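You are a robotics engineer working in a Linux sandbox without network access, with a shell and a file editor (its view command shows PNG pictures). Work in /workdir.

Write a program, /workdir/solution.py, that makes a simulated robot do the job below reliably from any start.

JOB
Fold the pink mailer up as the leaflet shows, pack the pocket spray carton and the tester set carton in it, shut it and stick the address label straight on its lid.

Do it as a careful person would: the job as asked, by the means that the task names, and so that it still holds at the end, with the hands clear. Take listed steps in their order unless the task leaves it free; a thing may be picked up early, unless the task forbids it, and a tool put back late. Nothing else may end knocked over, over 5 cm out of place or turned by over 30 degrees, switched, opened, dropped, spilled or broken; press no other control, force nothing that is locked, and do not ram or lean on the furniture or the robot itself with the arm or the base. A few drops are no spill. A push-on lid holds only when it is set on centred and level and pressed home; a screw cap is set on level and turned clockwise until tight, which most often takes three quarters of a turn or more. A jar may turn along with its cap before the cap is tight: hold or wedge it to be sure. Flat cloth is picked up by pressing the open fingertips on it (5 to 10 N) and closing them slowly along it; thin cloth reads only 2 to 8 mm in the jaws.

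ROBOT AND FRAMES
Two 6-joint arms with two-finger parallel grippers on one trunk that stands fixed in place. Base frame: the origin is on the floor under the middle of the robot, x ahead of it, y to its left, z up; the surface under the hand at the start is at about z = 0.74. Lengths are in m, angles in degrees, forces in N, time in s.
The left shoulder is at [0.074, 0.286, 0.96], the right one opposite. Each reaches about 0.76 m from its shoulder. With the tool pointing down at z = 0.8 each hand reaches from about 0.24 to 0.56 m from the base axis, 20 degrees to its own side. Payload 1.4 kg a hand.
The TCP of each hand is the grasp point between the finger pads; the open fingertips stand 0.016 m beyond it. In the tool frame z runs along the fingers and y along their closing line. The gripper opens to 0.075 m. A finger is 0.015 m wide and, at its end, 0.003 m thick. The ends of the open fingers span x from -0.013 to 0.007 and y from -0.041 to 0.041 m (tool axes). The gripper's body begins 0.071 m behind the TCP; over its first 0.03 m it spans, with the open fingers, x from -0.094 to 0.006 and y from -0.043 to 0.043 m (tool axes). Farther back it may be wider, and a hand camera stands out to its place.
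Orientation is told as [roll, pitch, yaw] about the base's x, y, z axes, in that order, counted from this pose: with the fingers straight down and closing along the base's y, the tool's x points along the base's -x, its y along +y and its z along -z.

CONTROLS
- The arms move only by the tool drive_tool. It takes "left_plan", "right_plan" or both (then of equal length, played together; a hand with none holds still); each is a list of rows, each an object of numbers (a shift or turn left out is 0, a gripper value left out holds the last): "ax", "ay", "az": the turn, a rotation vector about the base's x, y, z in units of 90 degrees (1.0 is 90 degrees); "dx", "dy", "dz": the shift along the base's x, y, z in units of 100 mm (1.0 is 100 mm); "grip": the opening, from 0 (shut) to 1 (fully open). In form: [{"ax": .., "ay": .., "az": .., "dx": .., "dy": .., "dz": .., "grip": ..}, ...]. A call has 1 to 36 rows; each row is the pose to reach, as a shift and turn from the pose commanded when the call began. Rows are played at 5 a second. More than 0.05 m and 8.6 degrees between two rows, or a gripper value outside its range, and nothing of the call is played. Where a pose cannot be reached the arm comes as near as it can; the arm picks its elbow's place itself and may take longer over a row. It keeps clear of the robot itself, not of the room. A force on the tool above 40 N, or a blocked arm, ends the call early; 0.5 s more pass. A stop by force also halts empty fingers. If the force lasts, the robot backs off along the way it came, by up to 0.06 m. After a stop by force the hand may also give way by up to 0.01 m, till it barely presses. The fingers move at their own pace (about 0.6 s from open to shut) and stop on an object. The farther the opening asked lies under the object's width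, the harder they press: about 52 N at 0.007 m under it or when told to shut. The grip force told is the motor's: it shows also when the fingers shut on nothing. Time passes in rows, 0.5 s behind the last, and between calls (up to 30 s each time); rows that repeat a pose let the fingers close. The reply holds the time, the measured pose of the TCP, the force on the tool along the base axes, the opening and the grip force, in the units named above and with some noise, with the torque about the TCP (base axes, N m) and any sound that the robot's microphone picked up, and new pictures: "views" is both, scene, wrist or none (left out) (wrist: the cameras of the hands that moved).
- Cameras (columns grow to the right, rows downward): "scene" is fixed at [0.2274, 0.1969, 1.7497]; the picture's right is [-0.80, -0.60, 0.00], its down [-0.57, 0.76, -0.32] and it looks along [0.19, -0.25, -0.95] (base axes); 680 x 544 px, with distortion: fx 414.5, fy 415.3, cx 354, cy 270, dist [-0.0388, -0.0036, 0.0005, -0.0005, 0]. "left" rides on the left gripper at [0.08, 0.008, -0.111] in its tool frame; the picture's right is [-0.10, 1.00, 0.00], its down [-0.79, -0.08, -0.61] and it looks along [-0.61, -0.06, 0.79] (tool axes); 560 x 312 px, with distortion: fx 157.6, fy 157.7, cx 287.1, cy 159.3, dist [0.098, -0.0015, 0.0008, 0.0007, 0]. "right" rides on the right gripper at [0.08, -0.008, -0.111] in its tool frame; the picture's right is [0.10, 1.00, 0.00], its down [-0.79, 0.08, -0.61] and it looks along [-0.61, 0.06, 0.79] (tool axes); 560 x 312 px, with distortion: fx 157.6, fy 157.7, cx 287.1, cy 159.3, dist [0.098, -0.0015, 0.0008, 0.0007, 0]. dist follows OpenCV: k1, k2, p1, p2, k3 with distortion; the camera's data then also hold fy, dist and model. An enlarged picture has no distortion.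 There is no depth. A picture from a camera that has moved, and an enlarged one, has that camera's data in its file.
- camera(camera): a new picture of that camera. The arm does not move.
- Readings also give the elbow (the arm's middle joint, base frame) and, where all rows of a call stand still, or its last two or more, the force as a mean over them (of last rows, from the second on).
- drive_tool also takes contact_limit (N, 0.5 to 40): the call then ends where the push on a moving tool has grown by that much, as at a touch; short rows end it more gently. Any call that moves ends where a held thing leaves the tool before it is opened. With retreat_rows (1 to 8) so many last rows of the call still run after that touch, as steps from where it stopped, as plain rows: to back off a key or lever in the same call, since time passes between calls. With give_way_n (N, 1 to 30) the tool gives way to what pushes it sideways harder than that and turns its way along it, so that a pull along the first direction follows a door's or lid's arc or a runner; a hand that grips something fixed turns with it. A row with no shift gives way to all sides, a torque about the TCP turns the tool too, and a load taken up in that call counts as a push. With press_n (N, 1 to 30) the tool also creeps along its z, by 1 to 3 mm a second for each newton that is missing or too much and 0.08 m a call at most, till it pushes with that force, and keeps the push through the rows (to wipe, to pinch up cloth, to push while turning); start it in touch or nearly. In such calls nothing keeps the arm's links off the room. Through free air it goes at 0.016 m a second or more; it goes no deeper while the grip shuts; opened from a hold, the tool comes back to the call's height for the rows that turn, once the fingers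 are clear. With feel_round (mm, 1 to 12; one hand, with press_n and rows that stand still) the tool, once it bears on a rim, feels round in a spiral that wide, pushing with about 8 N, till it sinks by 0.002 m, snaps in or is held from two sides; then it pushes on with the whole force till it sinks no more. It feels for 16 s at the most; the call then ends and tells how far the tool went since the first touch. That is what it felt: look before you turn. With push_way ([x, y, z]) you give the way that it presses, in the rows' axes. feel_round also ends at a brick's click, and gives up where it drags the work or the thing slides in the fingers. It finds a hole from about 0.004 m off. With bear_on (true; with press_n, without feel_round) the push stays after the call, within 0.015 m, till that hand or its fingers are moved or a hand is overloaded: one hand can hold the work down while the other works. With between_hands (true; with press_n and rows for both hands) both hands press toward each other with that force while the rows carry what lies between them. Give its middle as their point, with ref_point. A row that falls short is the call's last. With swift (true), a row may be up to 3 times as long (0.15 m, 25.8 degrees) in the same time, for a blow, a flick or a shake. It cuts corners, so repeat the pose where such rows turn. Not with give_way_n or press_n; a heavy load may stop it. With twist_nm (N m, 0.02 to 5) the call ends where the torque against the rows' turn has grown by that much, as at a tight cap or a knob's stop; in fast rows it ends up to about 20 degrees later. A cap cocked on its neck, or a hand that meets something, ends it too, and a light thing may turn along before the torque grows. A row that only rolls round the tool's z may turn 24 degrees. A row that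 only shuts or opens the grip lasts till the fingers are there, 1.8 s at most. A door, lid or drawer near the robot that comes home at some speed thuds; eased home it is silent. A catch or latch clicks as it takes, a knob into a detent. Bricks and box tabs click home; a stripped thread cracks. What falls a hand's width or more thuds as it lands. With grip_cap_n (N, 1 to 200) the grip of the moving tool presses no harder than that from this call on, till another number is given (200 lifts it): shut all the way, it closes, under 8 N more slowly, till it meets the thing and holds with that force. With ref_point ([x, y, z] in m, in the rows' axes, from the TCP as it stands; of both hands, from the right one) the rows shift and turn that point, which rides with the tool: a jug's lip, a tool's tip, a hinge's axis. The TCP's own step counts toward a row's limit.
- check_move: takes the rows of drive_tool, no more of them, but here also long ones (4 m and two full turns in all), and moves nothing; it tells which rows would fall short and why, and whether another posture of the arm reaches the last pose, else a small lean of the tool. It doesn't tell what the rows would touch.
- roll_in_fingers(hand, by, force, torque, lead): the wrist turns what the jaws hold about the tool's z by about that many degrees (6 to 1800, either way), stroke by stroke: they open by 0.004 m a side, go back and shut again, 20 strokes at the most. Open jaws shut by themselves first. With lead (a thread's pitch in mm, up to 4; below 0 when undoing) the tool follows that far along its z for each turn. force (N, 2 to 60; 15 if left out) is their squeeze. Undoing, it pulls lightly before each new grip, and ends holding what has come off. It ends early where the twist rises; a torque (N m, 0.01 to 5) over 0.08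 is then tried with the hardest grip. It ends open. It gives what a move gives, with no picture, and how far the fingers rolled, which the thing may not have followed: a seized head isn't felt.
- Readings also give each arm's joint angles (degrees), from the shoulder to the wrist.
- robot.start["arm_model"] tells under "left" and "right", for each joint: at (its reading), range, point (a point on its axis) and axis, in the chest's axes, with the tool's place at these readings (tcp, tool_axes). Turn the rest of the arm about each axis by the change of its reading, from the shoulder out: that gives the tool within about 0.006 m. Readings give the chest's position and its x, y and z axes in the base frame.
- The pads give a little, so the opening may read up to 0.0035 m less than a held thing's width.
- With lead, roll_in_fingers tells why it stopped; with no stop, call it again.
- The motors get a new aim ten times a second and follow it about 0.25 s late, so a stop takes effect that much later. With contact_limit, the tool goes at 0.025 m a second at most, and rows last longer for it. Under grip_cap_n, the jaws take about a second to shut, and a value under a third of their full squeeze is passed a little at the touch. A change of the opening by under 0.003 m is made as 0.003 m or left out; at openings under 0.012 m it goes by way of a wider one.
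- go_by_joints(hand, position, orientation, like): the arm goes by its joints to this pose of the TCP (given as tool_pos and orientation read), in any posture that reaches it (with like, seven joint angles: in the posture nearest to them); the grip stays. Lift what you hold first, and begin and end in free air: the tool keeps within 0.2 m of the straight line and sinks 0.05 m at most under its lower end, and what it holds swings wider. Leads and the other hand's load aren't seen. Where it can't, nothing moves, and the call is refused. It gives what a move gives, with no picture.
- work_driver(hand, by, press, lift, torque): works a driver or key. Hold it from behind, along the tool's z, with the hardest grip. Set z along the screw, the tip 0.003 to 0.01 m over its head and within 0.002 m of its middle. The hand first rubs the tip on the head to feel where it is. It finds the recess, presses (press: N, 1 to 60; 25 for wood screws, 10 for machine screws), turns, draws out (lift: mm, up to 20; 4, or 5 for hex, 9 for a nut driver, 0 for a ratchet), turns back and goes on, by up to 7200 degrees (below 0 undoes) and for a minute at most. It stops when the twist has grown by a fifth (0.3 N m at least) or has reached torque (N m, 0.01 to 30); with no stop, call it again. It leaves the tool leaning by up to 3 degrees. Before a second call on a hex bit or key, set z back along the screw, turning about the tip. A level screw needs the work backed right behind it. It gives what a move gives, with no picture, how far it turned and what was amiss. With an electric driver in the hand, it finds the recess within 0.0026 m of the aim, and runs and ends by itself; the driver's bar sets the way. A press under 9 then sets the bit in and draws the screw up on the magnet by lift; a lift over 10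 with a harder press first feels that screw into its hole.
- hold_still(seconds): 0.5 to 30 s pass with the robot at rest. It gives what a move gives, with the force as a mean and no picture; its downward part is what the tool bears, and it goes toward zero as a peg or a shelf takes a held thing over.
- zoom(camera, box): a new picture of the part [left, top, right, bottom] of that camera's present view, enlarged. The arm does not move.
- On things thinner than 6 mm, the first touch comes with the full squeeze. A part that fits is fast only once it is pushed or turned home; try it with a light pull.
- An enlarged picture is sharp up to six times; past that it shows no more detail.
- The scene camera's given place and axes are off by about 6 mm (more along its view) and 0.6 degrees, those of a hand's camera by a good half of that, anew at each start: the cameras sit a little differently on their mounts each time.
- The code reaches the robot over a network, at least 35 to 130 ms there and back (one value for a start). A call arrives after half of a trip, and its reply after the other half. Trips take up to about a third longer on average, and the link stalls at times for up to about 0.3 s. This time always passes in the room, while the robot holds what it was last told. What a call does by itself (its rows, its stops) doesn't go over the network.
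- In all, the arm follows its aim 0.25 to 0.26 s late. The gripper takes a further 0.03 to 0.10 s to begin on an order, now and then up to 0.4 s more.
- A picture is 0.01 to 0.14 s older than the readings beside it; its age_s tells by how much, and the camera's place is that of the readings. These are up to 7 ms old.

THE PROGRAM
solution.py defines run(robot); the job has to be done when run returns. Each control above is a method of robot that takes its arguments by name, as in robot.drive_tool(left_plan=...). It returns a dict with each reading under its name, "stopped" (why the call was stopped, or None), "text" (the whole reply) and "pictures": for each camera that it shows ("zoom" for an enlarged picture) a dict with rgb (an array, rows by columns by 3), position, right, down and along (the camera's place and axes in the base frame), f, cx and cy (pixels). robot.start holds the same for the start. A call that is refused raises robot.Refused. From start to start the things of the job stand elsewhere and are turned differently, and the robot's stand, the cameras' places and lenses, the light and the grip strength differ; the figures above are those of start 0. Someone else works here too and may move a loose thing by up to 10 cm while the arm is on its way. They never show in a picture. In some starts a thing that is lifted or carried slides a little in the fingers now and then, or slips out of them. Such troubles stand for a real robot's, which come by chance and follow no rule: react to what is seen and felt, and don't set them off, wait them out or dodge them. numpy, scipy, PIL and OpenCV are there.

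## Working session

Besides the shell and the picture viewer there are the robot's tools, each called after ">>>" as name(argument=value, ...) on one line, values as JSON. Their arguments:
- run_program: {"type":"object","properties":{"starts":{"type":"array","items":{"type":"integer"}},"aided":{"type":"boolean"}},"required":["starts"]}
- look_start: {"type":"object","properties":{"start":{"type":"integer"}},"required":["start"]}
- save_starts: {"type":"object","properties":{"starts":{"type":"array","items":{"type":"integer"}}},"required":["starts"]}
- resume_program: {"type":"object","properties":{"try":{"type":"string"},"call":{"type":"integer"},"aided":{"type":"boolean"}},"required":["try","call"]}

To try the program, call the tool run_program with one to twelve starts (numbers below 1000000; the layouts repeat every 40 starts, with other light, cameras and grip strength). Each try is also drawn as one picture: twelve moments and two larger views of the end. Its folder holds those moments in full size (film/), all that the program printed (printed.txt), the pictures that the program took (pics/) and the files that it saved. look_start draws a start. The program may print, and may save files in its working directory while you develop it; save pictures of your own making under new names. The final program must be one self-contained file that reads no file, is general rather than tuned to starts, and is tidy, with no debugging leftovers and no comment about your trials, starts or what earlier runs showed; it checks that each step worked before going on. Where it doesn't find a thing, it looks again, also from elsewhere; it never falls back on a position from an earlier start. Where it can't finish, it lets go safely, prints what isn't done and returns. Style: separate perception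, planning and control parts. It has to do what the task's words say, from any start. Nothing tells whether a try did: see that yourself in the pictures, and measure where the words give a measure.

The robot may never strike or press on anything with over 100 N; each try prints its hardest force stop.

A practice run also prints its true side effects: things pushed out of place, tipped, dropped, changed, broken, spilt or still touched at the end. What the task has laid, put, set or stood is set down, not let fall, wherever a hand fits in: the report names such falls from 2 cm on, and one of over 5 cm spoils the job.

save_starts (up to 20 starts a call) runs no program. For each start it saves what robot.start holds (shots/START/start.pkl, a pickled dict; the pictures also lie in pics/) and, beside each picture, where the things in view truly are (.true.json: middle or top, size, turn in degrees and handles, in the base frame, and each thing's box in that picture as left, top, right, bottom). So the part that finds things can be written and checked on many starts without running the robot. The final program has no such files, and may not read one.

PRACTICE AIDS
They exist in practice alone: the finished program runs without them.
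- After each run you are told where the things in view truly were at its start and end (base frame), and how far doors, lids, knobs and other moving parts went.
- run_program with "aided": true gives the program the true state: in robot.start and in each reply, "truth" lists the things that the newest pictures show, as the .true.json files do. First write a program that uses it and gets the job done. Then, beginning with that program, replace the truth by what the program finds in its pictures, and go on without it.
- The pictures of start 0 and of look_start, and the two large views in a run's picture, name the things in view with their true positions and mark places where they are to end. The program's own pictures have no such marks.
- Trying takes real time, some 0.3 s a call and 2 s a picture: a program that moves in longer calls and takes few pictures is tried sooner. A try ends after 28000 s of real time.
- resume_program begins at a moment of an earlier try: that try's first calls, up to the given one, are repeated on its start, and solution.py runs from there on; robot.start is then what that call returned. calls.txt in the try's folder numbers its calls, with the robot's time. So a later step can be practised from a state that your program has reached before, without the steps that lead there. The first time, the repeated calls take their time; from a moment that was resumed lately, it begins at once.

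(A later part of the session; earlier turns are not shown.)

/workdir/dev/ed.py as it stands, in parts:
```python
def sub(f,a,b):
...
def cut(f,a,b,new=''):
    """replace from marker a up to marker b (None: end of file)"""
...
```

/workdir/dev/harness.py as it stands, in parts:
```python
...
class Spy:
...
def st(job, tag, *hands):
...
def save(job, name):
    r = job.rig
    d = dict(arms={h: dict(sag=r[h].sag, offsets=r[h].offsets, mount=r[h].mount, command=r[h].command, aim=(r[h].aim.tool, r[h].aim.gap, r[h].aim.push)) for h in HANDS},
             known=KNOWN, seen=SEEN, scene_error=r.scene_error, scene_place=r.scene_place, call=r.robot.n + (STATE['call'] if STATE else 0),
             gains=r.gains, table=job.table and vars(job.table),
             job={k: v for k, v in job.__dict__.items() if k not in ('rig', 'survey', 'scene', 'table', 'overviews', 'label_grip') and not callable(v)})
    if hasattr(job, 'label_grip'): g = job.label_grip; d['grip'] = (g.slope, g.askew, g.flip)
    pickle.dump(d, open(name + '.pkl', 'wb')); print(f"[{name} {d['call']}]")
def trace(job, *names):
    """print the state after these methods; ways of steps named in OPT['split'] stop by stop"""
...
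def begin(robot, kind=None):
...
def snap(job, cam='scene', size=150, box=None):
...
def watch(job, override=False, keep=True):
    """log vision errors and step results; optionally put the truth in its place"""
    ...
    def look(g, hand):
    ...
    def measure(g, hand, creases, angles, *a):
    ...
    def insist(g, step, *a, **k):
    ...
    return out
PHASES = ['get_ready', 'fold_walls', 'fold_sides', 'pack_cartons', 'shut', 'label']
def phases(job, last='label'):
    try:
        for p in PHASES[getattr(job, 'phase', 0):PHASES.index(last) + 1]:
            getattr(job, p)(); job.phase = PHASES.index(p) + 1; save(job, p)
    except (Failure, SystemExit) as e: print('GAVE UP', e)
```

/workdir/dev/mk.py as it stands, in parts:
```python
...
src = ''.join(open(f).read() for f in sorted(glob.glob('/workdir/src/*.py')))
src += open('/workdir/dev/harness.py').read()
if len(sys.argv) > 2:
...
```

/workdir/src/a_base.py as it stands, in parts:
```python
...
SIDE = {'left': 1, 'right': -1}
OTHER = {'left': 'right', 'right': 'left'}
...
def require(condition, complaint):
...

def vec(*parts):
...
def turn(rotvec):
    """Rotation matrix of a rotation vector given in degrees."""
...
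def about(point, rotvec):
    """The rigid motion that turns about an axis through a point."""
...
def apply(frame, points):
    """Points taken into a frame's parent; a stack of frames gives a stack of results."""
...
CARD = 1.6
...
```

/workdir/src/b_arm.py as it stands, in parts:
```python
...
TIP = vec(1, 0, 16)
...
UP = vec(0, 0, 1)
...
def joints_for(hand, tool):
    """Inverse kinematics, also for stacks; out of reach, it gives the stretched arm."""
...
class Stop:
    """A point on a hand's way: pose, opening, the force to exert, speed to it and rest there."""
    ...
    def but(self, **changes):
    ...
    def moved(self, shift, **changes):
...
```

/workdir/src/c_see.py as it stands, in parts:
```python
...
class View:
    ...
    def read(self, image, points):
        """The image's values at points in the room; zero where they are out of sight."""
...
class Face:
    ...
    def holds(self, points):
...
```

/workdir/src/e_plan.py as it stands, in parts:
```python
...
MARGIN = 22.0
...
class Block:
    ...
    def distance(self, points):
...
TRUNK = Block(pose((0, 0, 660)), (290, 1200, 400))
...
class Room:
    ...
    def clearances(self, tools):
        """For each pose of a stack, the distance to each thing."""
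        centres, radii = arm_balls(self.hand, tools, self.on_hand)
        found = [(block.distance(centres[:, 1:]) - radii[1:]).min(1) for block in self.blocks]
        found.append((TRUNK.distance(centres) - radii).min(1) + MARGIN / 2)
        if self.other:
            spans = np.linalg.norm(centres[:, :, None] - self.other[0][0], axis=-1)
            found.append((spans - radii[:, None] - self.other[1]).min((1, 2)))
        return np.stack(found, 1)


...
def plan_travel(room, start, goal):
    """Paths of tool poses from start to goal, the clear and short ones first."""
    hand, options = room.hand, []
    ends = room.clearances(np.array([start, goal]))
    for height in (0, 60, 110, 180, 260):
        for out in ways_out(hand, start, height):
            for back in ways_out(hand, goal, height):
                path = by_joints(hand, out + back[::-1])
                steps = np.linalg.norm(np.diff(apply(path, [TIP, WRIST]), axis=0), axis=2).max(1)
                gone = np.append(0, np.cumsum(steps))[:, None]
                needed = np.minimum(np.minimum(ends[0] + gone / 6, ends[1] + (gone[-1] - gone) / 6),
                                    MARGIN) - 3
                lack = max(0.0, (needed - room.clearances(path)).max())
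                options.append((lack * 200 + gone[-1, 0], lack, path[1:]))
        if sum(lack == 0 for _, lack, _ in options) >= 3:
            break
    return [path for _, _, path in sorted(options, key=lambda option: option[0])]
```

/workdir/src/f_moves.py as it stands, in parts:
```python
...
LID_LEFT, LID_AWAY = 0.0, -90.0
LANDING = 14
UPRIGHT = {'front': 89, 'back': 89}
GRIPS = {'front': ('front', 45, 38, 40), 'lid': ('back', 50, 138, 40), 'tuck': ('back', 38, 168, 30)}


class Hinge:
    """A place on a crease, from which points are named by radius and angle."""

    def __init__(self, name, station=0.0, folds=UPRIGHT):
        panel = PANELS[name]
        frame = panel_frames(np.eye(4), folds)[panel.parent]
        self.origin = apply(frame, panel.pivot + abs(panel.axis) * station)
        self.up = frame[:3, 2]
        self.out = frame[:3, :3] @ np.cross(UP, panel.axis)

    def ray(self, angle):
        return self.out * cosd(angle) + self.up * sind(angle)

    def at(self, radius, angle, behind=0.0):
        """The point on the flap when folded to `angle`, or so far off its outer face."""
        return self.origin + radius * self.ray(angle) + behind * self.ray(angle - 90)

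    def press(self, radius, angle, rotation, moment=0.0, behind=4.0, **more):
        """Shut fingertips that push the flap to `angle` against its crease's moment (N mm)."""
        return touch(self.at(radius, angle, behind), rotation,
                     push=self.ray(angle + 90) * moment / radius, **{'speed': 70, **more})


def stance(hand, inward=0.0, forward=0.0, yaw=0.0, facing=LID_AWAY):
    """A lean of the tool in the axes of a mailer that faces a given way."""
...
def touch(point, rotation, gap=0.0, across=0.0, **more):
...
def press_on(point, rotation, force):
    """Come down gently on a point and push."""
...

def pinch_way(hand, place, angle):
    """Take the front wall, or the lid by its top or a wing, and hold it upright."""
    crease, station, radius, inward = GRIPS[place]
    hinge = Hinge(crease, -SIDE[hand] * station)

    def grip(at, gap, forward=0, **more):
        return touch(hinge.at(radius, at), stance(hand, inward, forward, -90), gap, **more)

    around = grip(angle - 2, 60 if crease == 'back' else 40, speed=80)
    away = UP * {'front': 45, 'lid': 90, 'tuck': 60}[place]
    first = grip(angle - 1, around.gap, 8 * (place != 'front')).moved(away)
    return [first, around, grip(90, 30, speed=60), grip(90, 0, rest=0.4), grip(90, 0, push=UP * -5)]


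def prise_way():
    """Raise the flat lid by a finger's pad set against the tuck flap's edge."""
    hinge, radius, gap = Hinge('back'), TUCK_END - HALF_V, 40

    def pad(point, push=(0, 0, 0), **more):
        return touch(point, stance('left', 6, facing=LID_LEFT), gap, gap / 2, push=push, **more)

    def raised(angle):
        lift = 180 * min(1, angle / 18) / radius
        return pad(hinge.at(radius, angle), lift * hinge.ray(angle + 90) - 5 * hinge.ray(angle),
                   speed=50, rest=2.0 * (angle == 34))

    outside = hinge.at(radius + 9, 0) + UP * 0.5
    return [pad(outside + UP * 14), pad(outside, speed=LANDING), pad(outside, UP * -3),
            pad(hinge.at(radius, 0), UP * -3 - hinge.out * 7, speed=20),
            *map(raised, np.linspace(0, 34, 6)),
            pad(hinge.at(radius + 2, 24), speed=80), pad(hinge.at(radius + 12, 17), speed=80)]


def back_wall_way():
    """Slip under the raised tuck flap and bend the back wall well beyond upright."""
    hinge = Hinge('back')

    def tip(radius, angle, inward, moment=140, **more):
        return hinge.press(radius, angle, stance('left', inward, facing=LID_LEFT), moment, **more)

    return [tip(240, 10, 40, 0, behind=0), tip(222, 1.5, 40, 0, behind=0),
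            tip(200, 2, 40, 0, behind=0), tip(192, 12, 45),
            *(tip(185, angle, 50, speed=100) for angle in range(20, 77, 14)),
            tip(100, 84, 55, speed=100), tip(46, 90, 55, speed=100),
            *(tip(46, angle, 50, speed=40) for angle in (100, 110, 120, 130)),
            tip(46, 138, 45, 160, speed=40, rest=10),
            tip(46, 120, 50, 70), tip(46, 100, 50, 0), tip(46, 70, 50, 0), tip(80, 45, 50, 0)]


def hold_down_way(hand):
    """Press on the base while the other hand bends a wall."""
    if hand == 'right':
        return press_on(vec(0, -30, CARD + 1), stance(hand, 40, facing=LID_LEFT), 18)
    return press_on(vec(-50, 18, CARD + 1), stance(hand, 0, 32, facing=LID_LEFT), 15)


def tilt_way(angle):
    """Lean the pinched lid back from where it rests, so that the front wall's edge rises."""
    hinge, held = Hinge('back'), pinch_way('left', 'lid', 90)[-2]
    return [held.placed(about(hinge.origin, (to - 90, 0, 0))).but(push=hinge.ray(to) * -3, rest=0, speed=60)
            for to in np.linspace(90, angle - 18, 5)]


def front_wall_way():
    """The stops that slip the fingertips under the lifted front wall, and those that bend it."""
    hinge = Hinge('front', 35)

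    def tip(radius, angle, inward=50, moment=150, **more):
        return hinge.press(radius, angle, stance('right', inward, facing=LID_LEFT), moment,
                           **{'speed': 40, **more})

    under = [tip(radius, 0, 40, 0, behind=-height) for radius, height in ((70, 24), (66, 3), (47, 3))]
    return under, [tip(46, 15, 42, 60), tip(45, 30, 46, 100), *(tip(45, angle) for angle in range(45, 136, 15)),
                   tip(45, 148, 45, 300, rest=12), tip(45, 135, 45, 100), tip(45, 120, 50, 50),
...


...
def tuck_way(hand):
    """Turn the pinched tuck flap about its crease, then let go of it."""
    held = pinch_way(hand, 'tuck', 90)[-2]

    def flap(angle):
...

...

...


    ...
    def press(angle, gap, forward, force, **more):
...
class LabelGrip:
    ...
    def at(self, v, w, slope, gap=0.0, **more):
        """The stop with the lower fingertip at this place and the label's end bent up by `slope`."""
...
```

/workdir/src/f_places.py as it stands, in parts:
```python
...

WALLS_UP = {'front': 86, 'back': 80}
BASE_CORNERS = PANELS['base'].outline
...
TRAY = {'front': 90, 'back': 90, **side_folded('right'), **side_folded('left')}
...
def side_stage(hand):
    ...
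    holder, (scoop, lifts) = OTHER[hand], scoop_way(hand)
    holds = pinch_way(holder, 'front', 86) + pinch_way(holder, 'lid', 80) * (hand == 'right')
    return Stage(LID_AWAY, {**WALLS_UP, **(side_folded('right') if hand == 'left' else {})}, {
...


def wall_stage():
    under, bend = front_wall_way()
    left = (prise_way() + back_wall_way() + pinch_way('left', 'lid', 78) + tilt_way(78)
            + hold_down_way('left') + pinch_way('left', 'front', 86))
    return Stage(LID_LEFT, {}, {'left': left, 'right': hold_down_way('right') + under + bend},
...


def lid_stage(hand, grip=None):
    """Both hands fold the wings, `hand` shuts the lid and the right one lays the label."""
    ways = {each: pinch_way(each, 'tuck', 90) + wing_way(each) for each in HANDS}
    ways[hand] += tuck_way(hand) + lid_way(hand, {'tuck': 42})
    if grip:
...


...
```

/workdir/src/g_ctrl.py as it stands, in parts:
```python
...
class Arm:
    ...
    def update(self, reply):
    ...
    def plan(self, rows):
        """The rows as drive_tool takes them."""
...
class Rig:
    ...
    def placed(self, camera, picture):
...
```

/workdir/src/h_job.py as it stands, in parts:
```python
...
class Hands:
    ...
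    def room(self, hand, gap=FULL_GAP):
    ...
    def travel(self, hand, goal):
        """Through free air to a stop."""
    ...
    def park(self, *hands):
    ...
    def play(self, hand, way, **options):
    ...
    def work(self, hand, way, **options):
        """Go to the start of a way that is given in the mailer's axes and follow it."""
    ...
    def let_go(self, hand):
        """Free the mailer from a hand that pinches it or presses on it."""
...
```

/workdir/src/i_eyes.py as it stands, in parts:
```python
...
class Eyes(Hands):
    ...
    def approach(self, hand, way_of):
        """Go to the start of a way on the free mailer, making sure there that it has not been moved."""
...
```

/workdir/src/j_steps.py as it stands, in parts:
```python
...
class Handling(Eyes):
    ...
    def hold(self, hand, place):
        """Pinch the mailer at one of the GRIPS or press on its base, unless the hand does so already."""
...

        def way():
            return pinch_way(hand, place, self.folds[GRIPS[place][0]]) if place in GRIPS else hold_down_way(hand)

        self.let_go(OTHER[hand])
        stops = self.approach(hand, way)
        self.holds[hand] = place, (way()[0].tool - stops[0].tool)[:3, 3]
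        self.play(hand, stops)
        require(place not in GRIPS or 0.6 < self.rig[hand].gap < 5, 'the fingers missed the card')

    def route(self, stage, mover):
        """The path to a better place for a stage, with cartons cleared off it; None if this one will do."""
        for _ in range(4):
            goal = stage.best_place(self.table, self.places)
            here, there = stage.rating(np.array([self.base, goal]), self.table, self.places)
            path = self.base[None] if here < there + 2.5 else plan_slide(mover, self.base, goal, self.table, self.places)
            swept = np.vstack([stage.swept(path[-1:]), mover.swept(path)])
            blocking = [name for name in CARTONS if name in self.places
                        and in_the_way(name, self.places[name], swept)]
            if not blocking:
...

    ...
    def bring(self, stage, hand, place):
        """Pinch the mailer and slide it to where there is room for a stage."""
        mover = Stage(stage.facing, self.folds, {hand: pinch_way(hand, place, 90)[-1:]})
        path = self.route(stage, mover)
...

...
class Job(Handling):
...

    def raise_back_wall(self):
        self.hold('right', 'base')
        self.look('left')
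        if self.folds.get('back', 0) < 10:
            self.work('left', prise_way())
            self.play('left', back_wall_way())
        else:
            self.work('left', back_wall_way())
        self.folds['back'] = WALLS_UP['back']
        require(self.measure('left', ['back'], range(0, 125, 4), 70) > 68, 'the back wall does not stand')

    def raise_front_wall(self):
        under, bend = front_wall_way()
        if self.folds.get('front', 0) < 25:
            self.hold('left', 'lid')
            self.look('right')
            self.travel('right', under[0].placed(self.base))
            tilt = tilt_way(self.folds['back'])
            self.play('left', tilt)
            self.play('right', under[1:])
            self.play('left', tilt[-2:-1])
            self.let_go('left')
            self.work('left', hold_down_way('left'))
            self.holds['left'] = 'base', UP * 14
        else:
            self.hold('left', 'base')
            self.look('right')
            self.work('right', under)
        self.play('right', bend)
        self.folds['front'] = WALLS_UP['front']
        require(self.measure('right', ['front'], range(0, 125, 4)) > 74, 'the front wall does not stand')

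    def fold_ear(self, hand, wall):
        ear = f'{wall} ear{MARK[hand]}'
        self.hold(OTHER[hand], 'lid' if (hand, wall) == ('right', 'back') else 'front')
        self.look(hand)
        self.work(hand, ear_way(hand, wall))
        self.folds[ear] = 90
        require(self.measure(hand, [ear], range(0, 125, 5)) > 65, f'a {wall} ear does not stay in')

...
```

```bash
cd /workdir; grep -n -A22 "def prise_front_wall" src_old/f_job.py | cut -c1-170; grep -n -A26 "def raise_front_wall" src_old/f_job.py | cut -c1-170; sed -n '169,190p' runs/065_start7/calls.txt | tr '\n' ';'
```

```text
167:    def prise_front_wall(self):
168-        rotation = lean('left', 35, 5)
169-        self.hold_down('left', (25, 30), rotation, 18)
170-        self.go('left', self.stop(vec(25, 30, CARD + 1), rotation, push=vec(0, -5, -18)))
171-        self.lift_edge('right', Hinge('front', 30), LID_V - HALF_V, 26, 12, 5, 220, 2)
172-        self.back_off('left', 40)
173-
174-    def raise_front_wall(self):
175-        hinge = Hinge('front', 35)
176-        radius = LID_V - HALF_V
177-        self.park('right')
178-        self.go('left', self.stop(vec(-20, 130, 240), lean('left', 20, 10)))
179-        self.hold_down('left', (-50, 18), lean('left', 0, 32), 15, 240)
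180-        gap = 24
181-
182-        def pad(point, inward, push=NO_PUSH):
183-            return self.stop(point, lean('right', inward), gap, push, -gap / 2)
184-
185-        def bent(radius, angle, inward, moment=150):
186-            return pad(hinge.at(radius, angle, 1), inward, hinge.ray(angle + 90) * moment / radius)
187-
188-        outside = hinge.at(radius + 8, 0) + UP
189-        self.go('right', pad(outside + UP * 12, 20))
174:    def raise_front_wall(self):
175-        hinge = Hinge('front', 35)
176-        radius = LID_V - HALF_V
177-        self.park('right')
178-        self.go('left', self.stop(vec(-20, 130, 240), lean('left', 20, 10)))
179-        self.hold_down('left', (-50, 18), lean('left', 0, 32), 15, 240)
180-        gap = 24
181-
182-        def pad(point, inward, push=NO_PUSH):
183-            return self.stop(point, lean('right', inward), gap, push, -gap / 2)
184-
185-        def bent(radius, angle, inward, moment=150):
186-            return pad(hinge.at(radius, angle, 1), inward, hinge.ray(angle + 90) * moment / radius)
187-
188-        outside = hinge.at(radius + 8, 0) + UP
189-        self.go('right', pad(outside + UP * 12, 20))
190-        self.go('right', pad(outside, 20), pad(outside, 20, UP * -2), speed=LANDING)
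191-        self.go('right', pad(hinge.at(radius - 2, 0), 20, UP * -2 - hinge.out * 7), speed=20)
192-        st(self, 'under', 'right')
193-        self.go('right', *(pad(hinge.at(radius - 3, a), 20, hinge.ray(a + 90) * 2.5 - hinge.out * 4) for a in (8, 20, 32, 45)), speed=40)
194-        st(self, '45', 'right', 'left')
195-        self.go('right', bent(50, 60, 28), bent(46, 75, 35), bent(46, 90, 42), speed=40)
196-        st(self, '90', 'right')
197-        self.go('right', bent(46, 105, 45), bent(46, 120, 45), speed=40)
198-        st(self, '120', 'right')
199-        self.go('right', bent(46, 135, 45), bent(46, 150, 45, 300), speed=40)
200-        st(self, '150', 'right', 'left'); snap(self)
169 322.8 s check_move;170 322.9 s check_move;171 323.0 s check_move;172 323.1 s check_move;173 323.1 s check_move;174 325.3 s drive_tool;175 326.6 s drive_tool;176 327.5 s drive_tool;177 335.4 s drive_tool;178 343.2 s drive_tool;179 347.6 s drive_tool;180 347.8 s check_move;181 349.6 s drive_tool;182 349.6 s camera;183 350.7 s camera;184 350.7 s zoom;
```

```bash
cd /workdir; cat dev/ed.py; python3 - <<'E'
s=open('dev/harness.py').read()
i=s.index("PHASES = [")
s=s[:i]+'''PHASES = ['get_ready', 'fold_walls', 'fold_sides', 'pack_cartons', 'shut', 'label']
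def phases(job, last=99):
    """run the job from the saved step on, saving after each step, up to step `last`"""
    count = [0, 0]; job.done = getattr(job, 'done', 0); insist, park = job.insist, job.park
    def counted(step, *a, **k):
        if count[1]: return insist(step, *a, **k)
        count[0] += 1
        if count[0] <= job.done: return
        if count[0] > last: raise SystemExit
        count[1] = 1; insist(step, *a, **k); count[1] = 0; job.done = count[0]
        if count[0] >= 3 and OPT.get('save', True): save(job, f's{count[0]}')
    job.insist = counted; job.park = lambda *h: None if count[0] < job.done else park(*h)
    if job.done: job.find_things = lambda: None
    try:
        for p in PHASES: getattr(job, p)()
    except (Failure, SystemExit) as e: print('GAVE UP', e)
'''
s=s.replace("""print(f"[{name} {d['call']}]")""","""print(f"[{name} {d['call']}]", end=' ')""")
open('dev/harness.py','w').write(s)
E
cat > dev/x1.py <<'E'
def run(robot):
    job = begin(robot); watch(job, True); OPT['stop'] = True
    phases(job, 4)
    under, bend = front_wall_way()
    job.hold('left', 'lid'); st(job, 'held', 'left'); job.look('right'); job.travel('right', under[0].placed(job.base))
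    tilt = tilt_way(job.folds['back']); job.play('left', tilt); st(job, 'tilted', 'left'); snap(job); snap(job, 'right')
    job.play('right', under[1:]); st(job, 'under', 'right'); job.play('left', tilt[-2:-1]); st(job, 'back', 'left', 'right'); snap(job, 'right')
    job.let_go('left'); st(job, 'free', 'left', 'right'); snap(job); save(job, 'free')
    arm = job.rig['left']
    for s in hold_down_way('left'): print(robot.check_move(left_plan=arm.plan([s.placed(job.base)]))['text'][:200])
E
python3 dev/mk.py dev/x1.py
```

```text
def sub(f,a,b):
    f='/workdir/src/'+f if '/' not in f else f
    s=open(f).read(); assert s.count(a)==1,(f,a,s.count(a)); open(f,'w').write(s.replace(a,b))
def cut(f,a,b,new=''):
    """replace from marker a up to marker b (None: end of file)"""
    f='/workdir/src/'+f if '/' not in f else f
    s=open(f).read(); assert s.count(a)==1,(f,a,s.count(a)); i=s.index(a); j=len(s) if b is None else s.index(b,i+1)
    open(f,'w').write(s[:i]+new+s[j:])
def add(f,new): open('/workdir/src/'+f,'a').write(new)
```

>>> run_program(starts=[7], aided=true)

```text
start 7: the program ran to its end; ended at 276 s after 157 calls; force stops 0; side effects: order box front is still touched; picture: runs/067_start7/film.png
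truly, at the start (base frame, m): pink mailer middle [0.374, 0.027, 0.741], turned -110.0 degrees; pocket spray carton middle [0.369, 0.295, 0.749], turned -34.0 degrees; pink mailer inside top [0.378, 0.025, 0.742], turned -110.0 degrees; tester set carton middle [0.517, 0.297, 0.748], turned -145.0 degrees; address label middle [0.433, -0.366, 0.815], turned -95.0 degrees; pink mailer left front ear middle [0.335, 0.153, 0.741], turned to -0.0 degrees (shut 90.0, open 0.0); pink mailer left wall top middle [0.424, 0.167, 0.741], turned to -0.0 degrees (shut 90.0, open 0.0); pink mailer left inner wall middle [0.434, 0.196, 0.741], turned to -0.0 degrees (shut 90.0, open 0.0); pink mailer left outer wall middle [0.413, 0.136, 0.741], turned to -0.0 degrees (shut 90.0, open 0.0); pink mailer right front ear middle [0.264, -0.047, 0.741], turned to -0.0 degrees (shut 90.0, open 0.0); pink mailer right wall top middle [0.324, -0.114, 0.741], turned to -0.0 degrees (shut 90.0, open 0.0); pink mailer right outer wall middle [0.335, -0.083, 0.741], turned to -0.0 degrees (shut 90.0, open 0.0); pink mailer right inner wall middle [0.314, -0.143, 0.741], turned to -0.0 degrees (shut 90.0, open 0.0); pink mailer front wall middle [0.298, 0.053, 0.741], turned to 0.0 degrees (shut 90.0, open 0.0); pink mailer left back ear middle [0.484, 0.101, 0.741], turned to 0.0 degrees (shut 90.0, open 0.0); pink mailer right back ear middle [0.413, -0.1, 0.741], turned to 0.0 degrees (shut 90.0, open 0.0)
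truly, at the end (base frame, m): pink mailer middle [0.413, -0.074, 0.75], turned 0.0 degrees; pocket spray carton middle [0.369, 0.295, 0.749], turned -34.0 degrees; pink mailer inside top [0.413, -0.07, 0.75], turned 0.0 degrees; tester set carton middle [0.517, 0.297, 0.748], turned -145.0 degrees; address label middle [0.433, -0.366, 0.815], turned -95.0 degrees; pink mailer front wall middle [0.413, -0.153, 0.763], turned to 0.2 degrees (shut 90.0, open 0.0); pink mailer right front ear middle [0.519, -0.152, 0.763], turned to 0.0 degrees (shut 90.0, open 0.0); pink mailer tuck flap middle [0.413, 0.045, 0.911], turned to -0.0 degrees (shut 90.0, open 0.0); pink mailer right outer wall middle [0.529, -0.074, 0.75], turned to 0.4 degrees (shut 90.0, open 0.0); pink mailer left lid wing middle [0.314, 0.022, 0.84], turned to -0.0 degrees (shut 90.0, open 0.0); pink mailer lid middle [0.413, 0.021, 0.839], turned to 11.9 degrees (shut 90.0, open 0.0); pink mailer right wall top middle [0.561, -0.074, 0.75], turned to 0.6 degrees (shut 90.0, open 0.0); pink mailer left front ear middle [0.306, -0.152, 0.763], turned to 0.4 degrees (shut 90.0, open 0.0); pink mailer right inner wall middle [0.593, -0.074, 0.751], turned to 0.0 degrees (shut 90.0, open 0.0); pink mailer back wall middle [0.413, -0.009, 0.767], turned to 69.3 degrees (shut 90.0, open 0.0); pink mailer right back ear middle [0.519, -0.01, 0.765], turned to 0.3 degrees (shut 90.0, open 0.0)
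truly, parts that move: pink mailer left front ear turns from 90 (shut) to 0 (open) degrees: -0 at the start, -0 to 0.4 on the way, 0.4 at the end; pink mailer left wall top turns from 90 (shut) to 0 (open) degrees: -0 at the start, -0 to -0 on the way, -0 at the end; pink mailer left inner wall turns from 90 (shut) to 0 (open) degrees: -0 at the start, -0 to -0 on the way, 0 at the end; pink mailer left outer wall turns from 90 (shut) to 0 (open) degrees: -0 at the start, -0 to 0.1 on the way, 0.1 at the end; pink mailer right front ear turns from 90 (shut) to 0 (open) degrees: -0 at the start, -0 to 0.1 on the way, 0 at the end; pink mailer right wall top turns from 90 (shut) to 0 (open) degrees: -0 at the start, -0 to 0.7 on the way, 0.6 at the end; pink mailer right outer wall turns from 90 (shut) to 0 (open) degrees: -0 at the start, -0.1 to 1.1 on the way, 0.4 at the end; pink mailer right inner wall turns from 90 (shut) to 0 (open) degrees: -0 at the start, -0 to -0 on the way, 0 at the end
calibrate 
lay_out_blank(420,-60,-0) l<-2,3,-0> l<-1,3,-0> 
calibrate 
[s3 101] raise_back_wall r<-2,-0,-0> l<-0,1,-0> m<-5,2,0 B79/76 L1/11 T-8/1> B=76 L=11
[s4 124] GAVE UP 
held: l[-48 52 141] lag[-2 -1 -2] F[0 0 -5] g2 box[0 -9 0]y0 L=16
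tilted: l[-54 125 114] lag[4 1 3] F[0 0 -1] g2 box[-8 -8 17]y-1t19 B=64 L=13
under: r[37 -100 3] lag[-2 2 1] F[-1 0 0] g0 box[-8 -8 17]y-1t19 
back: l[-54 109 124] lag[4 0 2] F[1 -1 -3] g2 r[37 -100 3] lag[-2 2 1] F[-1 0 0] g0 box[-8 -9 14]y-1t15 B=67
free: l[-52 105 210] lag[-1 -1 5] F[-2 1 2] g44 r[37 -100 3] lag[-2 2 1] F[-1 0 0] g0 box[-8 -4 9]y1t9 B=69
[free 154] every row is in reach
every row is in reach
every row is in reach
```

```bash
cd /workdir; cat > dev/x1.py <<'E'
def run(robot):
    job = begin(robot); watch(job, True); OPT['stop'] = True
    arm = job.rig['left']; goal = hold_down_way('left')[0].placed(job.base); room = job.room('left', 44)
    for path in plan_travel(room, arm.aim.tool, goal.tool)[:1]:
        for t in path:
            c = room.clearances(t[None])[0]
            print(apply(t, TIP), apply(t, (85, 0, -118)), c.min().round(), c.argmin(), joints_for('left', t).round(), robot.check_move(left_plan=arm.plan([Stop(t, 44)]))['text'][:60])
    print(robot.check_move(left_plan=arm.plan([Stop(t, 44) for t in path]))['text'][:400])
E
python3 dev/mk.py dev/x1.py 067_start7/free
```

```text
resume at call 154
```

>>> resume_program(try="067_start7", call=154, aided=true)

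```text
start 7: the program ran to its end; ended at 279 s after 18 calls; force stops 0; side effects: order box front is still touched; picture: runs/068_start7/film.png
truly, at the start (base frame, m): pink mailer middle [0.374, 0.027, 0.741], turned -110.0 degrees; pocket spray carton middle [0.369, 0.295, 0.749], turned -34.0 degrees; pink mailer inside top [0.378, 0.025, 0.742], turned -110.0 degrees; tester set carton middle [0.517, 0.297, 0.748], turned -145.0 degrees; address label middle [0.433, -0.366, 0.815], turned -95.0 degrees; pink mailer left front ear middle [0.335, 0.153, 0.741], turned to -0.0 degrees (shut 90.0, open 0.0); pink mailer left wall top middle [0.424, 0.167, 0.741], turned to -0.0 degrees (shut 90.0, open 0.0); pink mailer left inner wall middle [0.434, 0.196, 0.741], turned to -0.0 degrees (shut 90.0, open 0.0); pink mailer left outer wall middle [0.413, 0.136, 0.741], turned to -0.0 degrees (shut 90.0, open 0.0); pink mailer right front ear middle [0.264, -0.047, 0.741], turned to -0.0 degrees (shut 90.0, open 0.0); pink mailer right wall top middle [0.324, -0.114, 0.741], turned to -0.0 degrees (shut 90.0, open 0.0); pink mailer right outer wall middle [0.335, -0.083, 0.741], turned to -0.0 degrees (shut 90.0, open 0.0); pink mailer right inner wall middle [0.314, -0.143, 0.741], turned to -0.0 degrees (shut 90.0, open 0.0); pink mailer front wall middle [0.298, 0.053, 0.741], turned to 0.0 degrees (shut 90.0, open 0.0); pink mailer left back ear middle [0.484, 0.101, 0.741], turned to 0.0 degrees (shut 90.0, open 0.0); pink mailer right back ear middle [0.413, -0.1, 0.741], turned to 0.0 degrees (shut 90.0, open 0.0)
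truly, at the end (base frame, m): pink mailer middle [0.413, -0.074, 0.75], turned 0.0 degrees; pocket spray carton middle [0.369, 0.295, 0.749], turned -34.0 degrees; pink mailer inside top [0.413, -0.07, 0.75], turned 0.0 degrees; tester set carton middle [0.517, 0.297, 0.748], turned -145.0 degrees; address label middle [0.433, -0.366, 0.815], turned -95.0 degrees; pink mailer front wall middle [0.413, -0.153, 0.763], turned to 0.2 degrees (shut 90.0, open 0.0); pink mailer right front ear middle [0.519, -0.152, 0.763], turned to 0.0 degrees (shut 90.0, open 0.0); pink mailer tuck flap middle [0.413, 0.045, 0.911], turned to -0.0 degrees (shut 90.0, open 0.0); pink mailer right outer wall middle [0.529, -0.074, 0.75], turned to 0.4 degrees (shut 90.0, open 0.0); pink mailer left lid wing middle [0.314, 0.022, 0.84], turned to -0.0 degrees (shut 90.0, open 0.0); pink mailer lid middle [0.413, 0.021, 0.839], turned to 11.9 degrees (shut 90.0, open 0.0); pink mailer right wall top middle [0.561, -0.074, 0.75], turned to 0.6 degrees (shut 90.0, open 0.0); pink mailer left front ear middle [0.306, -0.152, 0.763], turned to 0.4 degrees (shut 90.0, open 0.0); pink mailer right inner wall middle [0.593, -0.074, 0.751], turned to 0.0 degrees (shut 90.0, open 0.0); pink mailer back wall middle [0.413, -0.009, 0.767], turned to 69.3 degrees (shut 90.0, open 0.0); pink mailer right back ear middle [0.519, -0.01, 0.765], turned to 0.3 degrees (shut 90.0, open 0.0)
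truly, parts that move: pink mailer left front ear turns from 90 (shut) to 0 (open) degrees: -0 at the start, -0 to 0.4 on the way, 0.4 at the end; pink mailer left wall top turns from 90 (shut) to 0 (open) degrees: -0 at the start, -0 to -0 on the way, -0 at the end; pink mailer left inner wall turns from 90 (shut) to 0 (open) degrees: -0 at the start, -0 to -0 on the way, 0 at the end; pink mailer left outer wall turns from 90 (shut) to 0 (open) degrees: -0 at the start, -0 to 0.1 on the way, 0.1 at the end; pink mailer right front ear turns from 90 (shut) to 0 (open) degrees: -0 at the start, -0 to 0.1 on the way, 0 at the end; pink mailer right wall top turns from 90 (shut) to 0 (open) degrees: -0 at the start, -0 to 0.7 on the way, 0.6 at the end; pink mailer right outer wall turns from 90 (shut) to 0 (open) degrees: -0 at the start, -0.1 to 1.1 on the way, 0.4 at the end; pink mailer right inner wall turns from 90 (shut) to 0 (open) degrees: -0 at the start, -0 to -0 on the way, 0 at the end
[356.2  20.6 948.4] [ 208.7   37.9 1002.7] 5.0 9 [ 45.   0. 117.  24.  77.  48.] every row is in reach
[347.1   4.9 942.2] [ 201.6   18.7 1002.8] 7.0 9 [ 48.   5. 111.  30.  74.  50.] every row is in reach
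[336.5 -10.  936.2] [ 192.8    0.2 1001.4] 14.0 9 [ 52.   9. 106.  35.  71.  52.] every row is in reach
[324.6 -24.  930.5] [182.1 -17.5 998.6] 17.0 9 [ 55.  14. 100.  41.  68.  55.] every row is in reach
[311.6 -36.9 925. ] [169.5 -34.  994.5] 23.0 9 [59. 18. 94. 47. 65. 57.] every row is in reach
[297.6 -48.9 920. ] [155.3 -49.  989.1] 33.0 21 [63. 23. 89. 53. 62. 59.] every row is in reach
[298.1 -50.  892.5] [155.9 -50.1 961.7] 18.0 21 [63. 24. 93. 47. 62. 59.] every row is in reach
[297.6 -48.9 865.5] [155.3 -49.  934.7] 7.0 21 [63. 26. 97. 41. 62. 59.] every row is in reach
[298.1 -49.9 838. ] [155.8 -50.  907.2] 3.0 21 [ 63.  28. 100.  36.  62.  59.] every row is in reach
[297.6 -48.9 811.1] [155.3 -49.  880.2] -7.0 21 [ 63.  31. 103.  30.  62.  59.] every row is in reach
[298.1 -49.8 783.6] [155.8 -50.  852.8] -6.0 21 [ 63.  34. 105.  25.  62.  59.] left hand would fall short: row 1 (row 1: the arm would meet
[297.6 -48.9 756.6] [155.3 -49.  825.7] -6.0 21 [ 63.  37. 107.  20.  62.  59.] left hand would fall short: row 1 (row 1: the arm would meet
[320.3 -50.6 756.6] [178.1 -50.8 825.9] -4.0 21 [ 60.  39. 104.  20.  63.  56.] left hand would fall short: row 1 (row 1: the arm would meet
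[343.6 -50.6 756.6] [201.5 -50.8 825.9] -4.0 8 [ 57.  41. 100.  20.  64.  53.] every row is in reach
[367.6 -48.9 756.6] [225.3 -49.  825.7] -6.0 8 [54. 43. 97. 20. 64. 50.] every row is in reach
left hand would fall short: row 11, 12, 13, 14, 15 (row 11: the arm would meet the robot's body; short by 0.02 m and 0.0 degrees; another posture of the arm reaches the last pose)
```

View /workdir/runs/067_start7/snaps.png

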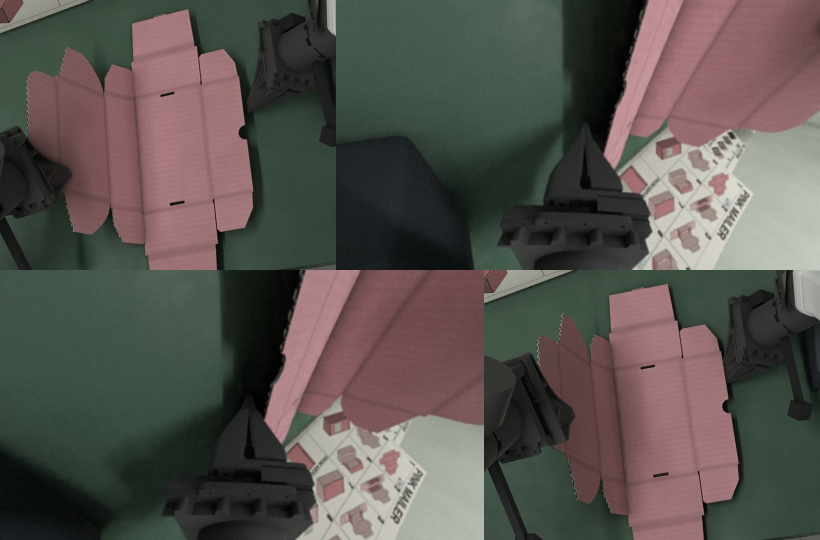

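```bash
cd /workdir; cat > /tmp/e.py <<'E'
exec(open('/workdir/dev/ed.py').read())
sub('e_plan.py', """        found.append((TRUNK.distance(centres) - radii).min(1) + MARGIN / 2)
        if self.other:
            spans = np.linalg.norm(centres[:, :, None] - self.other[0][0], axis=-1)
            found.append((spans - radii[:, None] - self.other[1]).min((1, 2)))
""", """        if self.other:
            spans = np.linalg.norm(centres[:, :, None] - self.other[0][0], axis=-1)
            found.append((spans - radii[:, None] - self.other[1]).min((1, 2)))
        found.append((TRUNK.distance(centres) - radii).min(1) + MARGIN / 2)
""")
sub('e_plan.py', '''"""For each pose of a stack, the distance to each thing."""''', '''"""For each pose of a stack, the distance to each thing; the trunk comes last."""''')
sub('e_plan.py', """                lack = max(0.0, (needed - room.clearances(path)).max())
""", """                lacks = np.maximum(needed - room.clearances(path), 0).max(0)
                lack = lacks.max() + 3 * lacks[-1]
""")
cut('f_moves.py', "UPRIGHT = {", "class Hinge", """UPRIGHT = {'front': 89, 'back': 89}
GRIPS = {'front': ('front', 45, 38, 40), 'lid': ('lid', 50, 80, 40), 'tuck': ('tuck', 38, 10, 30)}


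""")
cut('f_moves.py', "def pinch_way", "def prise_way", '''def pinch_way(hand, place, folds):
    """Take the front wall, the lid or the tuck flap where it stands, and hold its wall upright."""
    crease, station, radius, inward = GRIPS[place]
    upright = {'front': 90, 'back': 90, 'lid': folds.get('lid', 0) * (place == 'lid')}

    def grip(state, gap, forward=0, **more):
        point = Hinge(crease, -SIDE[hand] * station, state).at(radius, state.get(crease, 0))
        rotation = turn((state.get('lid', 0) * (state is upright), 0, 0)) @ stance(hand, inward, forward, -90)
        return touch(point, rotation, gap, **more)

    around = grip(folds, 40 if place == 'front' else 60, speed=80)
    away = UP * {'front': 45, 'lid': 90, 'tuck': 60}[place]
    return [grip(folds, around.gap, 8 * (place != 'front')).moved(away), around, grip(upright, 30, speed=60),
            grip(upright, 0, rest=0.4), grip(upright, 0, push=UP * -5)]


''')
cut('f_moves.py', "def back_wall_way", "def front_wall_way", '''def back_wall_way():
    """The stops that go under the lid and bend the back wall, and those that crease it well."""
    hinge = Hinge('back')

    def tip(radius, angle, inward, moment=140, down=0, **more):
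        stop = hinge.press(radius, angle, stance('left', inward, facing=LID_LEFT), moment, **more)
        return stop.but(push=stop.push - UP * down)

    under = [tip(radius, angle, 40, 0, behind=0) for radius, angle in ((240, 10), (222, 1.5), (200, 2))]
    rise = [tip(*spot, speed=100) for spot in (
        (192, 12, 47), (180, 22, 56), (160, 34, 64), (125, 48, 68), (85, 62, 66), (52, 76, 58), (46, 90, 55))]
    bend = [tip(46, angle, 50, speed=40) for angle in (100, 110, 120, 130)] + [tip(46, 136, 45, down=2)]
    return under + rise + bend, [
        tip(46, 149, 42, 190, 1, speed=25, rest=10), tip(46, 135, 45, 100, 1), tip(46, 120, 50, 50),
        tip(46, 100, 50, 0), tip(46, 70, 50, 0), tip(80, 45, 50, 0)]


def hold_down_way(hand):
    """Press on the base while the other hand bends a wall; the last stop is where the hand leaves to."""
    if hand == 'right':
        way = press_on(vec(0, -30, CARD + 1), stance(hand, 40, facing=LID_LEFT), 18)
        return way + [way[1].moved((0, -105, 30))]
    way = press_on(vec(-50, 20, CARD + 1), stance(hand, -8, 32, facing=LID_LEFT), 15)
    return way + [way[1].moved((0, -4, 20))]


def tilt_way(folds):
    """Lean the pinched lid back, so that the front wall's edge rises."""
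    hinge, held = Hinge('back'), pinch_way('left', 'lid', folds)[-2]
    return [held.placed(about(hinge.origin, (to - 90, 0, 0))).but(push=hinge.ray(to) * -3, rest=0, speed=60)
            for to in np.linspace(90, folds['back'] - 20, 5)]


''')
sub('f_places.py', "WALLS_UP = {'front': 86, 'back': 80}", "WALLS_UP = {'front': 86, 'back': 86, 'lid': 4}")
sub('f_places.py', "pinch_way(holder, 'front', 86) + pinch_way(holder, 'lid', 80) *", "pinch_way(holder, 'front', WALLS_UP) + pinch_way(holder, 'lid', WALLS_UP) *")
sub('f_places.py', """back_wall_way() + pinch_way('left', 'lid', 78) + tilt_way(78)
            + hold_down_way('left') + pinch_way('left', 'front', 86))""", """sum(back_wall_way(), []) + pinch_way('left', 'lid', WALLS_UP)
            + tilt_way(WALLS_UP) + hold_down_way('left') + pinch_way('left', 'front', WALLS_UP))""")
sub('f_places.py', "pinch_way(each, 'tuck', 90)", "pinch_way(each, 'tuck', TRAY)")
sub('f_moves.py', "held = pinch_way(hand, 'tuck', 90)[-2]", "held = pinch_way(hand, 'tuck', UPRIGHT)[-2]")
cut('j_steps.py', "        def way():", "    def route", '''        def way():
            return pinch_way(hand, place, self.folds) if place in GRIPS else hold_down_way(hand)[:-1]

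        self.let_go(OTHER[hand])
        stops = self.approach(hand, way)
        self.note_hold(hand, place)
        self.play(hand, stops)
        require(place not in GRIPS or 0.6 < self.rig[hand].gap < 5, 'the fingers missed the card')

    def note_hold(self, hand, place):
        """Remember what a hand holds, and which way it leaves afterwards."""
        if place in GRIPS:
            away, there = pinch_way(hand, place, self.folds)[:2]
        else:
            there, away = hold_down_way(hand)[-2:]
        self.holds[hand] = place, (away.tool - there.tool)[:3, 3]

''')
sub('j_steps.py', "pinch_way(hand, place, 90)[-1:]", "pinch_way(hand, place, self.folds)[-1:]")
cut('j_steps.py', "    def raise_back_wall", "    def fold_ear", '''    def raise_back_wall(self):
        bend, crease = back_wall_way()
        self.hold('right', 'base')
        self.look('left')
        if self.folds.get('back', 0) < 10:
            self.work('left', prise_way())
            self.play('left', bend)
        else:
            self.work('left', bend)
        self.let_go('right')
        self.play('left', crease)
        self.folds.update(back=WALLS_UP['back'], lid=WALLS_UP['lid'])
        require(self.measure('left', ['back'], range(0, 125, 4), 70) > 72, 'the back wall does not stand')

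    def raise_front_wall(self):
        under, bend = front_wall_way()
        if self.folds.get('front', 0) < 25:
            self.hold('left', 'lid')
            self.look('right')
            self.travel('right', under[0].placed(self.base))
            tilt, standing = tilt_way(self.folds), self.folds['back']
            self.play('left', tilt)
            self.play('right', under[1:])
            self.play('left', tilt[-2:-1])
            self.let_go('left')
            self.folds['back'] = standing - 14
            self.work('left', hold_down_way('left')[:-1])
            self.folds['back'] = standing
            self.note_hold('left', 'base')
        else:
            self.hold('left', 'base')
            self.look('right')
            self.work('right', under)
        self.play('right', bend)
        self.folds['front'] = WALLS_UP['front']
        require(self.measure('right', ['front'], range(0, 125, 4)) > 74, 'the front wall does not stand')

''')
E
python3 /tmp/e.py; cat > dev/x1.py <<'E'
def run(robot):
    job = begin(robot); watch(job, True); OPT['stop'] = True
    trace(job, 'play', 'let_go')
    phases(job, 5); snap(job)
E
python3 dev/mk.py dev/x1.py 067_start7/s3
```

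```text
resume at call 101
```

>>> resume_program(try="067_start7", call=101, aided=true)

```text
start 7: the program ran to its end; ended at 306 s after 79 calls; force stops 0; side effects: order box is still touched; picture: runs/069_start7/film.png
truly, at the start (base frame, m): pink mailer middle [0.374, 0.027, 0.741], turned -110.0 degrees; pocket spray carton middle [0.369, 0.295, 0.749], turned -34.0 degrees; pink mailer inside top [0.378, 0.025, 0.742], turned -110.0 degrees; tester set carton middle [0.517, 0.297, 0.748], turned -145.0 degrees; address label middle [0.433, -0.366, 0.815], turned -95.0 degrees; pink mailer left front ear middle [0.335, 0.153, 0.741], turned to -0.0 degrees (shut 90.0, open 0.0); pink mailer left wall top middle [0.424, 0.167, 0.741], turned to -0.0 degrees (shut 90.0, open 0.0); pink mailer left inner wall middle [0.434, 0.196, 0.741], turned to -0.0 degrees (shut 90.0, open 0.0); pink mailer left outer wall middle [0.413, 0.136, 0.741], turned to -0.0 degrees (shut 90.0, open 0.0); pink mailer right front ear middle [0.264, -0.047, 0.741], turned to -0.0 degrees (shut 90.0, open 0.0); pink mailer right wall top middle [0.324, -0.114, 0.741], turned to -0.0 degrees (shut 90.0, open 0.0); pink mailer right outer wall middle [0.335, -0.083, 0.741], turned to -0.0 degrees (shut 90.0, open 0.0); pink mailer right inner wall middle [0.314, -0.143, 0.741], turned to -0.0 degrees (shut 90.0, open 0.0); pink mailer front wall middle [0.298, 0.053, 0.741], turned to 0.0 degrees (shut 90.0, open 0.0); pink mailer left back ear middle [0.484, 0.101, 0.741], turned to 0.0 degrees (shut 90.0, open 0.0); pink mailer right back ear middle [0.413, -0.1, 0.741], turned to 0.0 degrees (shut 90.0, open 0.0)
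truly, at the end (base frame, m): pink mailer middle [0.417, -0.069, 0.741], turned -1.0 degrees; pocket spray carton middle [0.369, 0.295, 0.749], turned -34.0 degrees; pink mailer inside top [0.417, -0.065, 0.742], turned -1.0 degrees; tester set carton middle [0.517, 0.297, 0.748], turned -145.0 degrees; address label middle [0.433, -0.366, 0.815], turned -95.0 degrees; pink mailer left outer wall middle [0.3, -0.068, 0.741], turned to 0.3 degrees (shut 90.0, open 0.0); pink mailer left back ear middle [0.311, -0.009, 0.768], turned to -1.1 degrees (shut 90.0, open 0.0); pink mailer back wall middle [0.417, -0.009, 0.77], turned to 74.2 degrees (shut 90.0, open 0.0); pink mailer left wall top middle [0.268, -0.067, 0.742], turned to 0.0 degrees (shut 90.0, open 0.0); pink mailer left front ear middle [0.31, -0.147, 0.741], turned to 0.4 degrees (shut 90.0, open 0.0); pink mailer left lid wing middle [0.319, -0.003, 0.848], turned to -0.0 degrees (shut 90.0, open 0.0); pink mailer front wall middle [0.416, -0.149, 0.741], turned to 0.2 degrees (shut 90.0, open 0.0); pink mailer lid middle [0.417, -0.004, 0.847], turned to 18.6 degrees (shut 90.0, open 0.0); pink mailer left inner wall middle [0.237, -0.067, 0.742], turned to 0.0 degrees (shut 90.0, open 0.0); pink mailer right back ear middle [0.524, -0.01, 0.768], turned to -1.1 degrees (shut 90.0, open 0.0); pink mailer right outer wall middle [0.533, -0.07, 0.741], turned to 0.1 degrees (shut 90.0, open 0.0)
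truly, parts that move: pink mailer left front ear turns from 90 (shut) to 0 (open) degrees: -0 at the start, -0 to 0.4 on the way, 0.4 at the end; pink mailer left wall top turns from 90 (shut) to 0 (open) degrees: -0 at the start, -0 to -0 on the way, 0 at the end; pink mailer left inner wall turns from 90 (shut) to 0 (open) degrees: -0 at the start, -0 to -0 on the way, 0 at the end; pink mailer left outer wall turns from 90 (shut) to 0 (open) degrees: -0 at the start, -0 to 0.3 on the way, 0.3 at the end; pink mailer right front ear turns from 90 (shut) to 0 (open) degrees: -0 at the start, -0 to 0.2 on the way, 0.2 at the end; pink mailer right wall top turns from 90 (shut) to 0 (open) degrees: -0 at the start, -0 to 0.7 on the way, 0.6 at the end; pink mailer right outer wall turns from 90 (shut) to 0 (open) degrees: -0 at the start, -0.1 to 0.2 on the way, 0.1 at the end; pink mailer right inner wall turns from 90 (shut) to 0 (open) degrees: -0 at the start, -0 to -0 on the way, 0 at the end
let_go: l[-146 533 227] lag[0 0 0] F[0 0 0] g75 box[0 0 0]y0 
let_go: r[-151 -415 223] lag[2 -2 5] F[0 0 2] g75 box[0 0 0]y0 
play: r[4 -28 5] lag[-4 -2 -2] F[-2 -2 -17] g0 box[0 0 0]y0 
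let_go: l[-146 533 227] lag[0 0 0] F[0 0 0] g75 box[0 0 0]y0 
play: l[3 244 69] lag[-3 1 -1] F[-1 0 0] g40 box[0 0 0]y0 L=7
play: l[2 18 39] lag[-2 3 -3] F[0 -2 -5] g0 box[0 0 0]y0 B=130 L=10
let_go: r[3 -129 32] lag[1 -4 3] F[-2 -2 2] g0 box[0 -1 0]y0 L=15
play: l[-1 111 50] lag[1 0 4] F[-1 1 1] g0 box[-2 -11 0]y0 B=82 L=17
let_go: l[-1 111 50] lag[1 0 4] F[-1 1 1] g0 box[-2 -11 0]y0 
raise_back_wall r<-2,-0,-0> l<-0,1,-0> m<-3,1,-0 B89/82 L3/17> 
[s4 136] let_go: r[5 -118 32] lag[0 -4 3] F[-2 -2 2] g0 box[0 0 0]y0 
let_go: r[-142 -406 228] lag[-5 0 -1] F[-1 0 -1] g0 box[0 0 0]y0 
let_go: l[-18 127 163] lag[0 -1 0] F[0 0 0] g75 box[0 0 0]y0 
play: l[-50 26 137] lag[0 2 -1] F[0 0 -5] g2 box[-1 -2 0]y0 B=88 L=20
let_go: r[-142 -406 228] lag[-5 0 -1] F[-1 0 -1] g0 box[-1 -2 0]y0 
play: l[-49 74 136] lag[-1 3 -1] F[0 -1 -3] g2 box[-1 0 3]y0t2 B=69
play: r[38 -109 2] lag[-3 10 1] F[0 3 -1] g0 box[0 1 2]y0t2 L=21
play: l[-49 64 137] lag[-1 0 0] F[0 -1 -2] g2 box[0 1 2]y0t2 B=74
let_go: l[-50 60 223] lag[1 1 4] F[0 1 1] g44 box[-1 5 2]y0t2 L=19
play: l[-49 16 7] lag[-1 4 -4] F[1 0 -16] g0 box[-1 5 0]y1 
play: r[33 -109 68] lag[2 3 4] F[-1 1 1] g0 box[-1 5 0]y1 
let_go: r[33 -109 68] lag[2 3 4] F[-1 1 1] g0 box[-1 5 0]y1 
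FAIL raise_front_wall: the front wall does not stand l<0,1,-1> r<-1,1,0 T-11/0> m<-5,-1,0 B85/74 F4/0 w+-13/0 T11/0> 
GAVE UP
```

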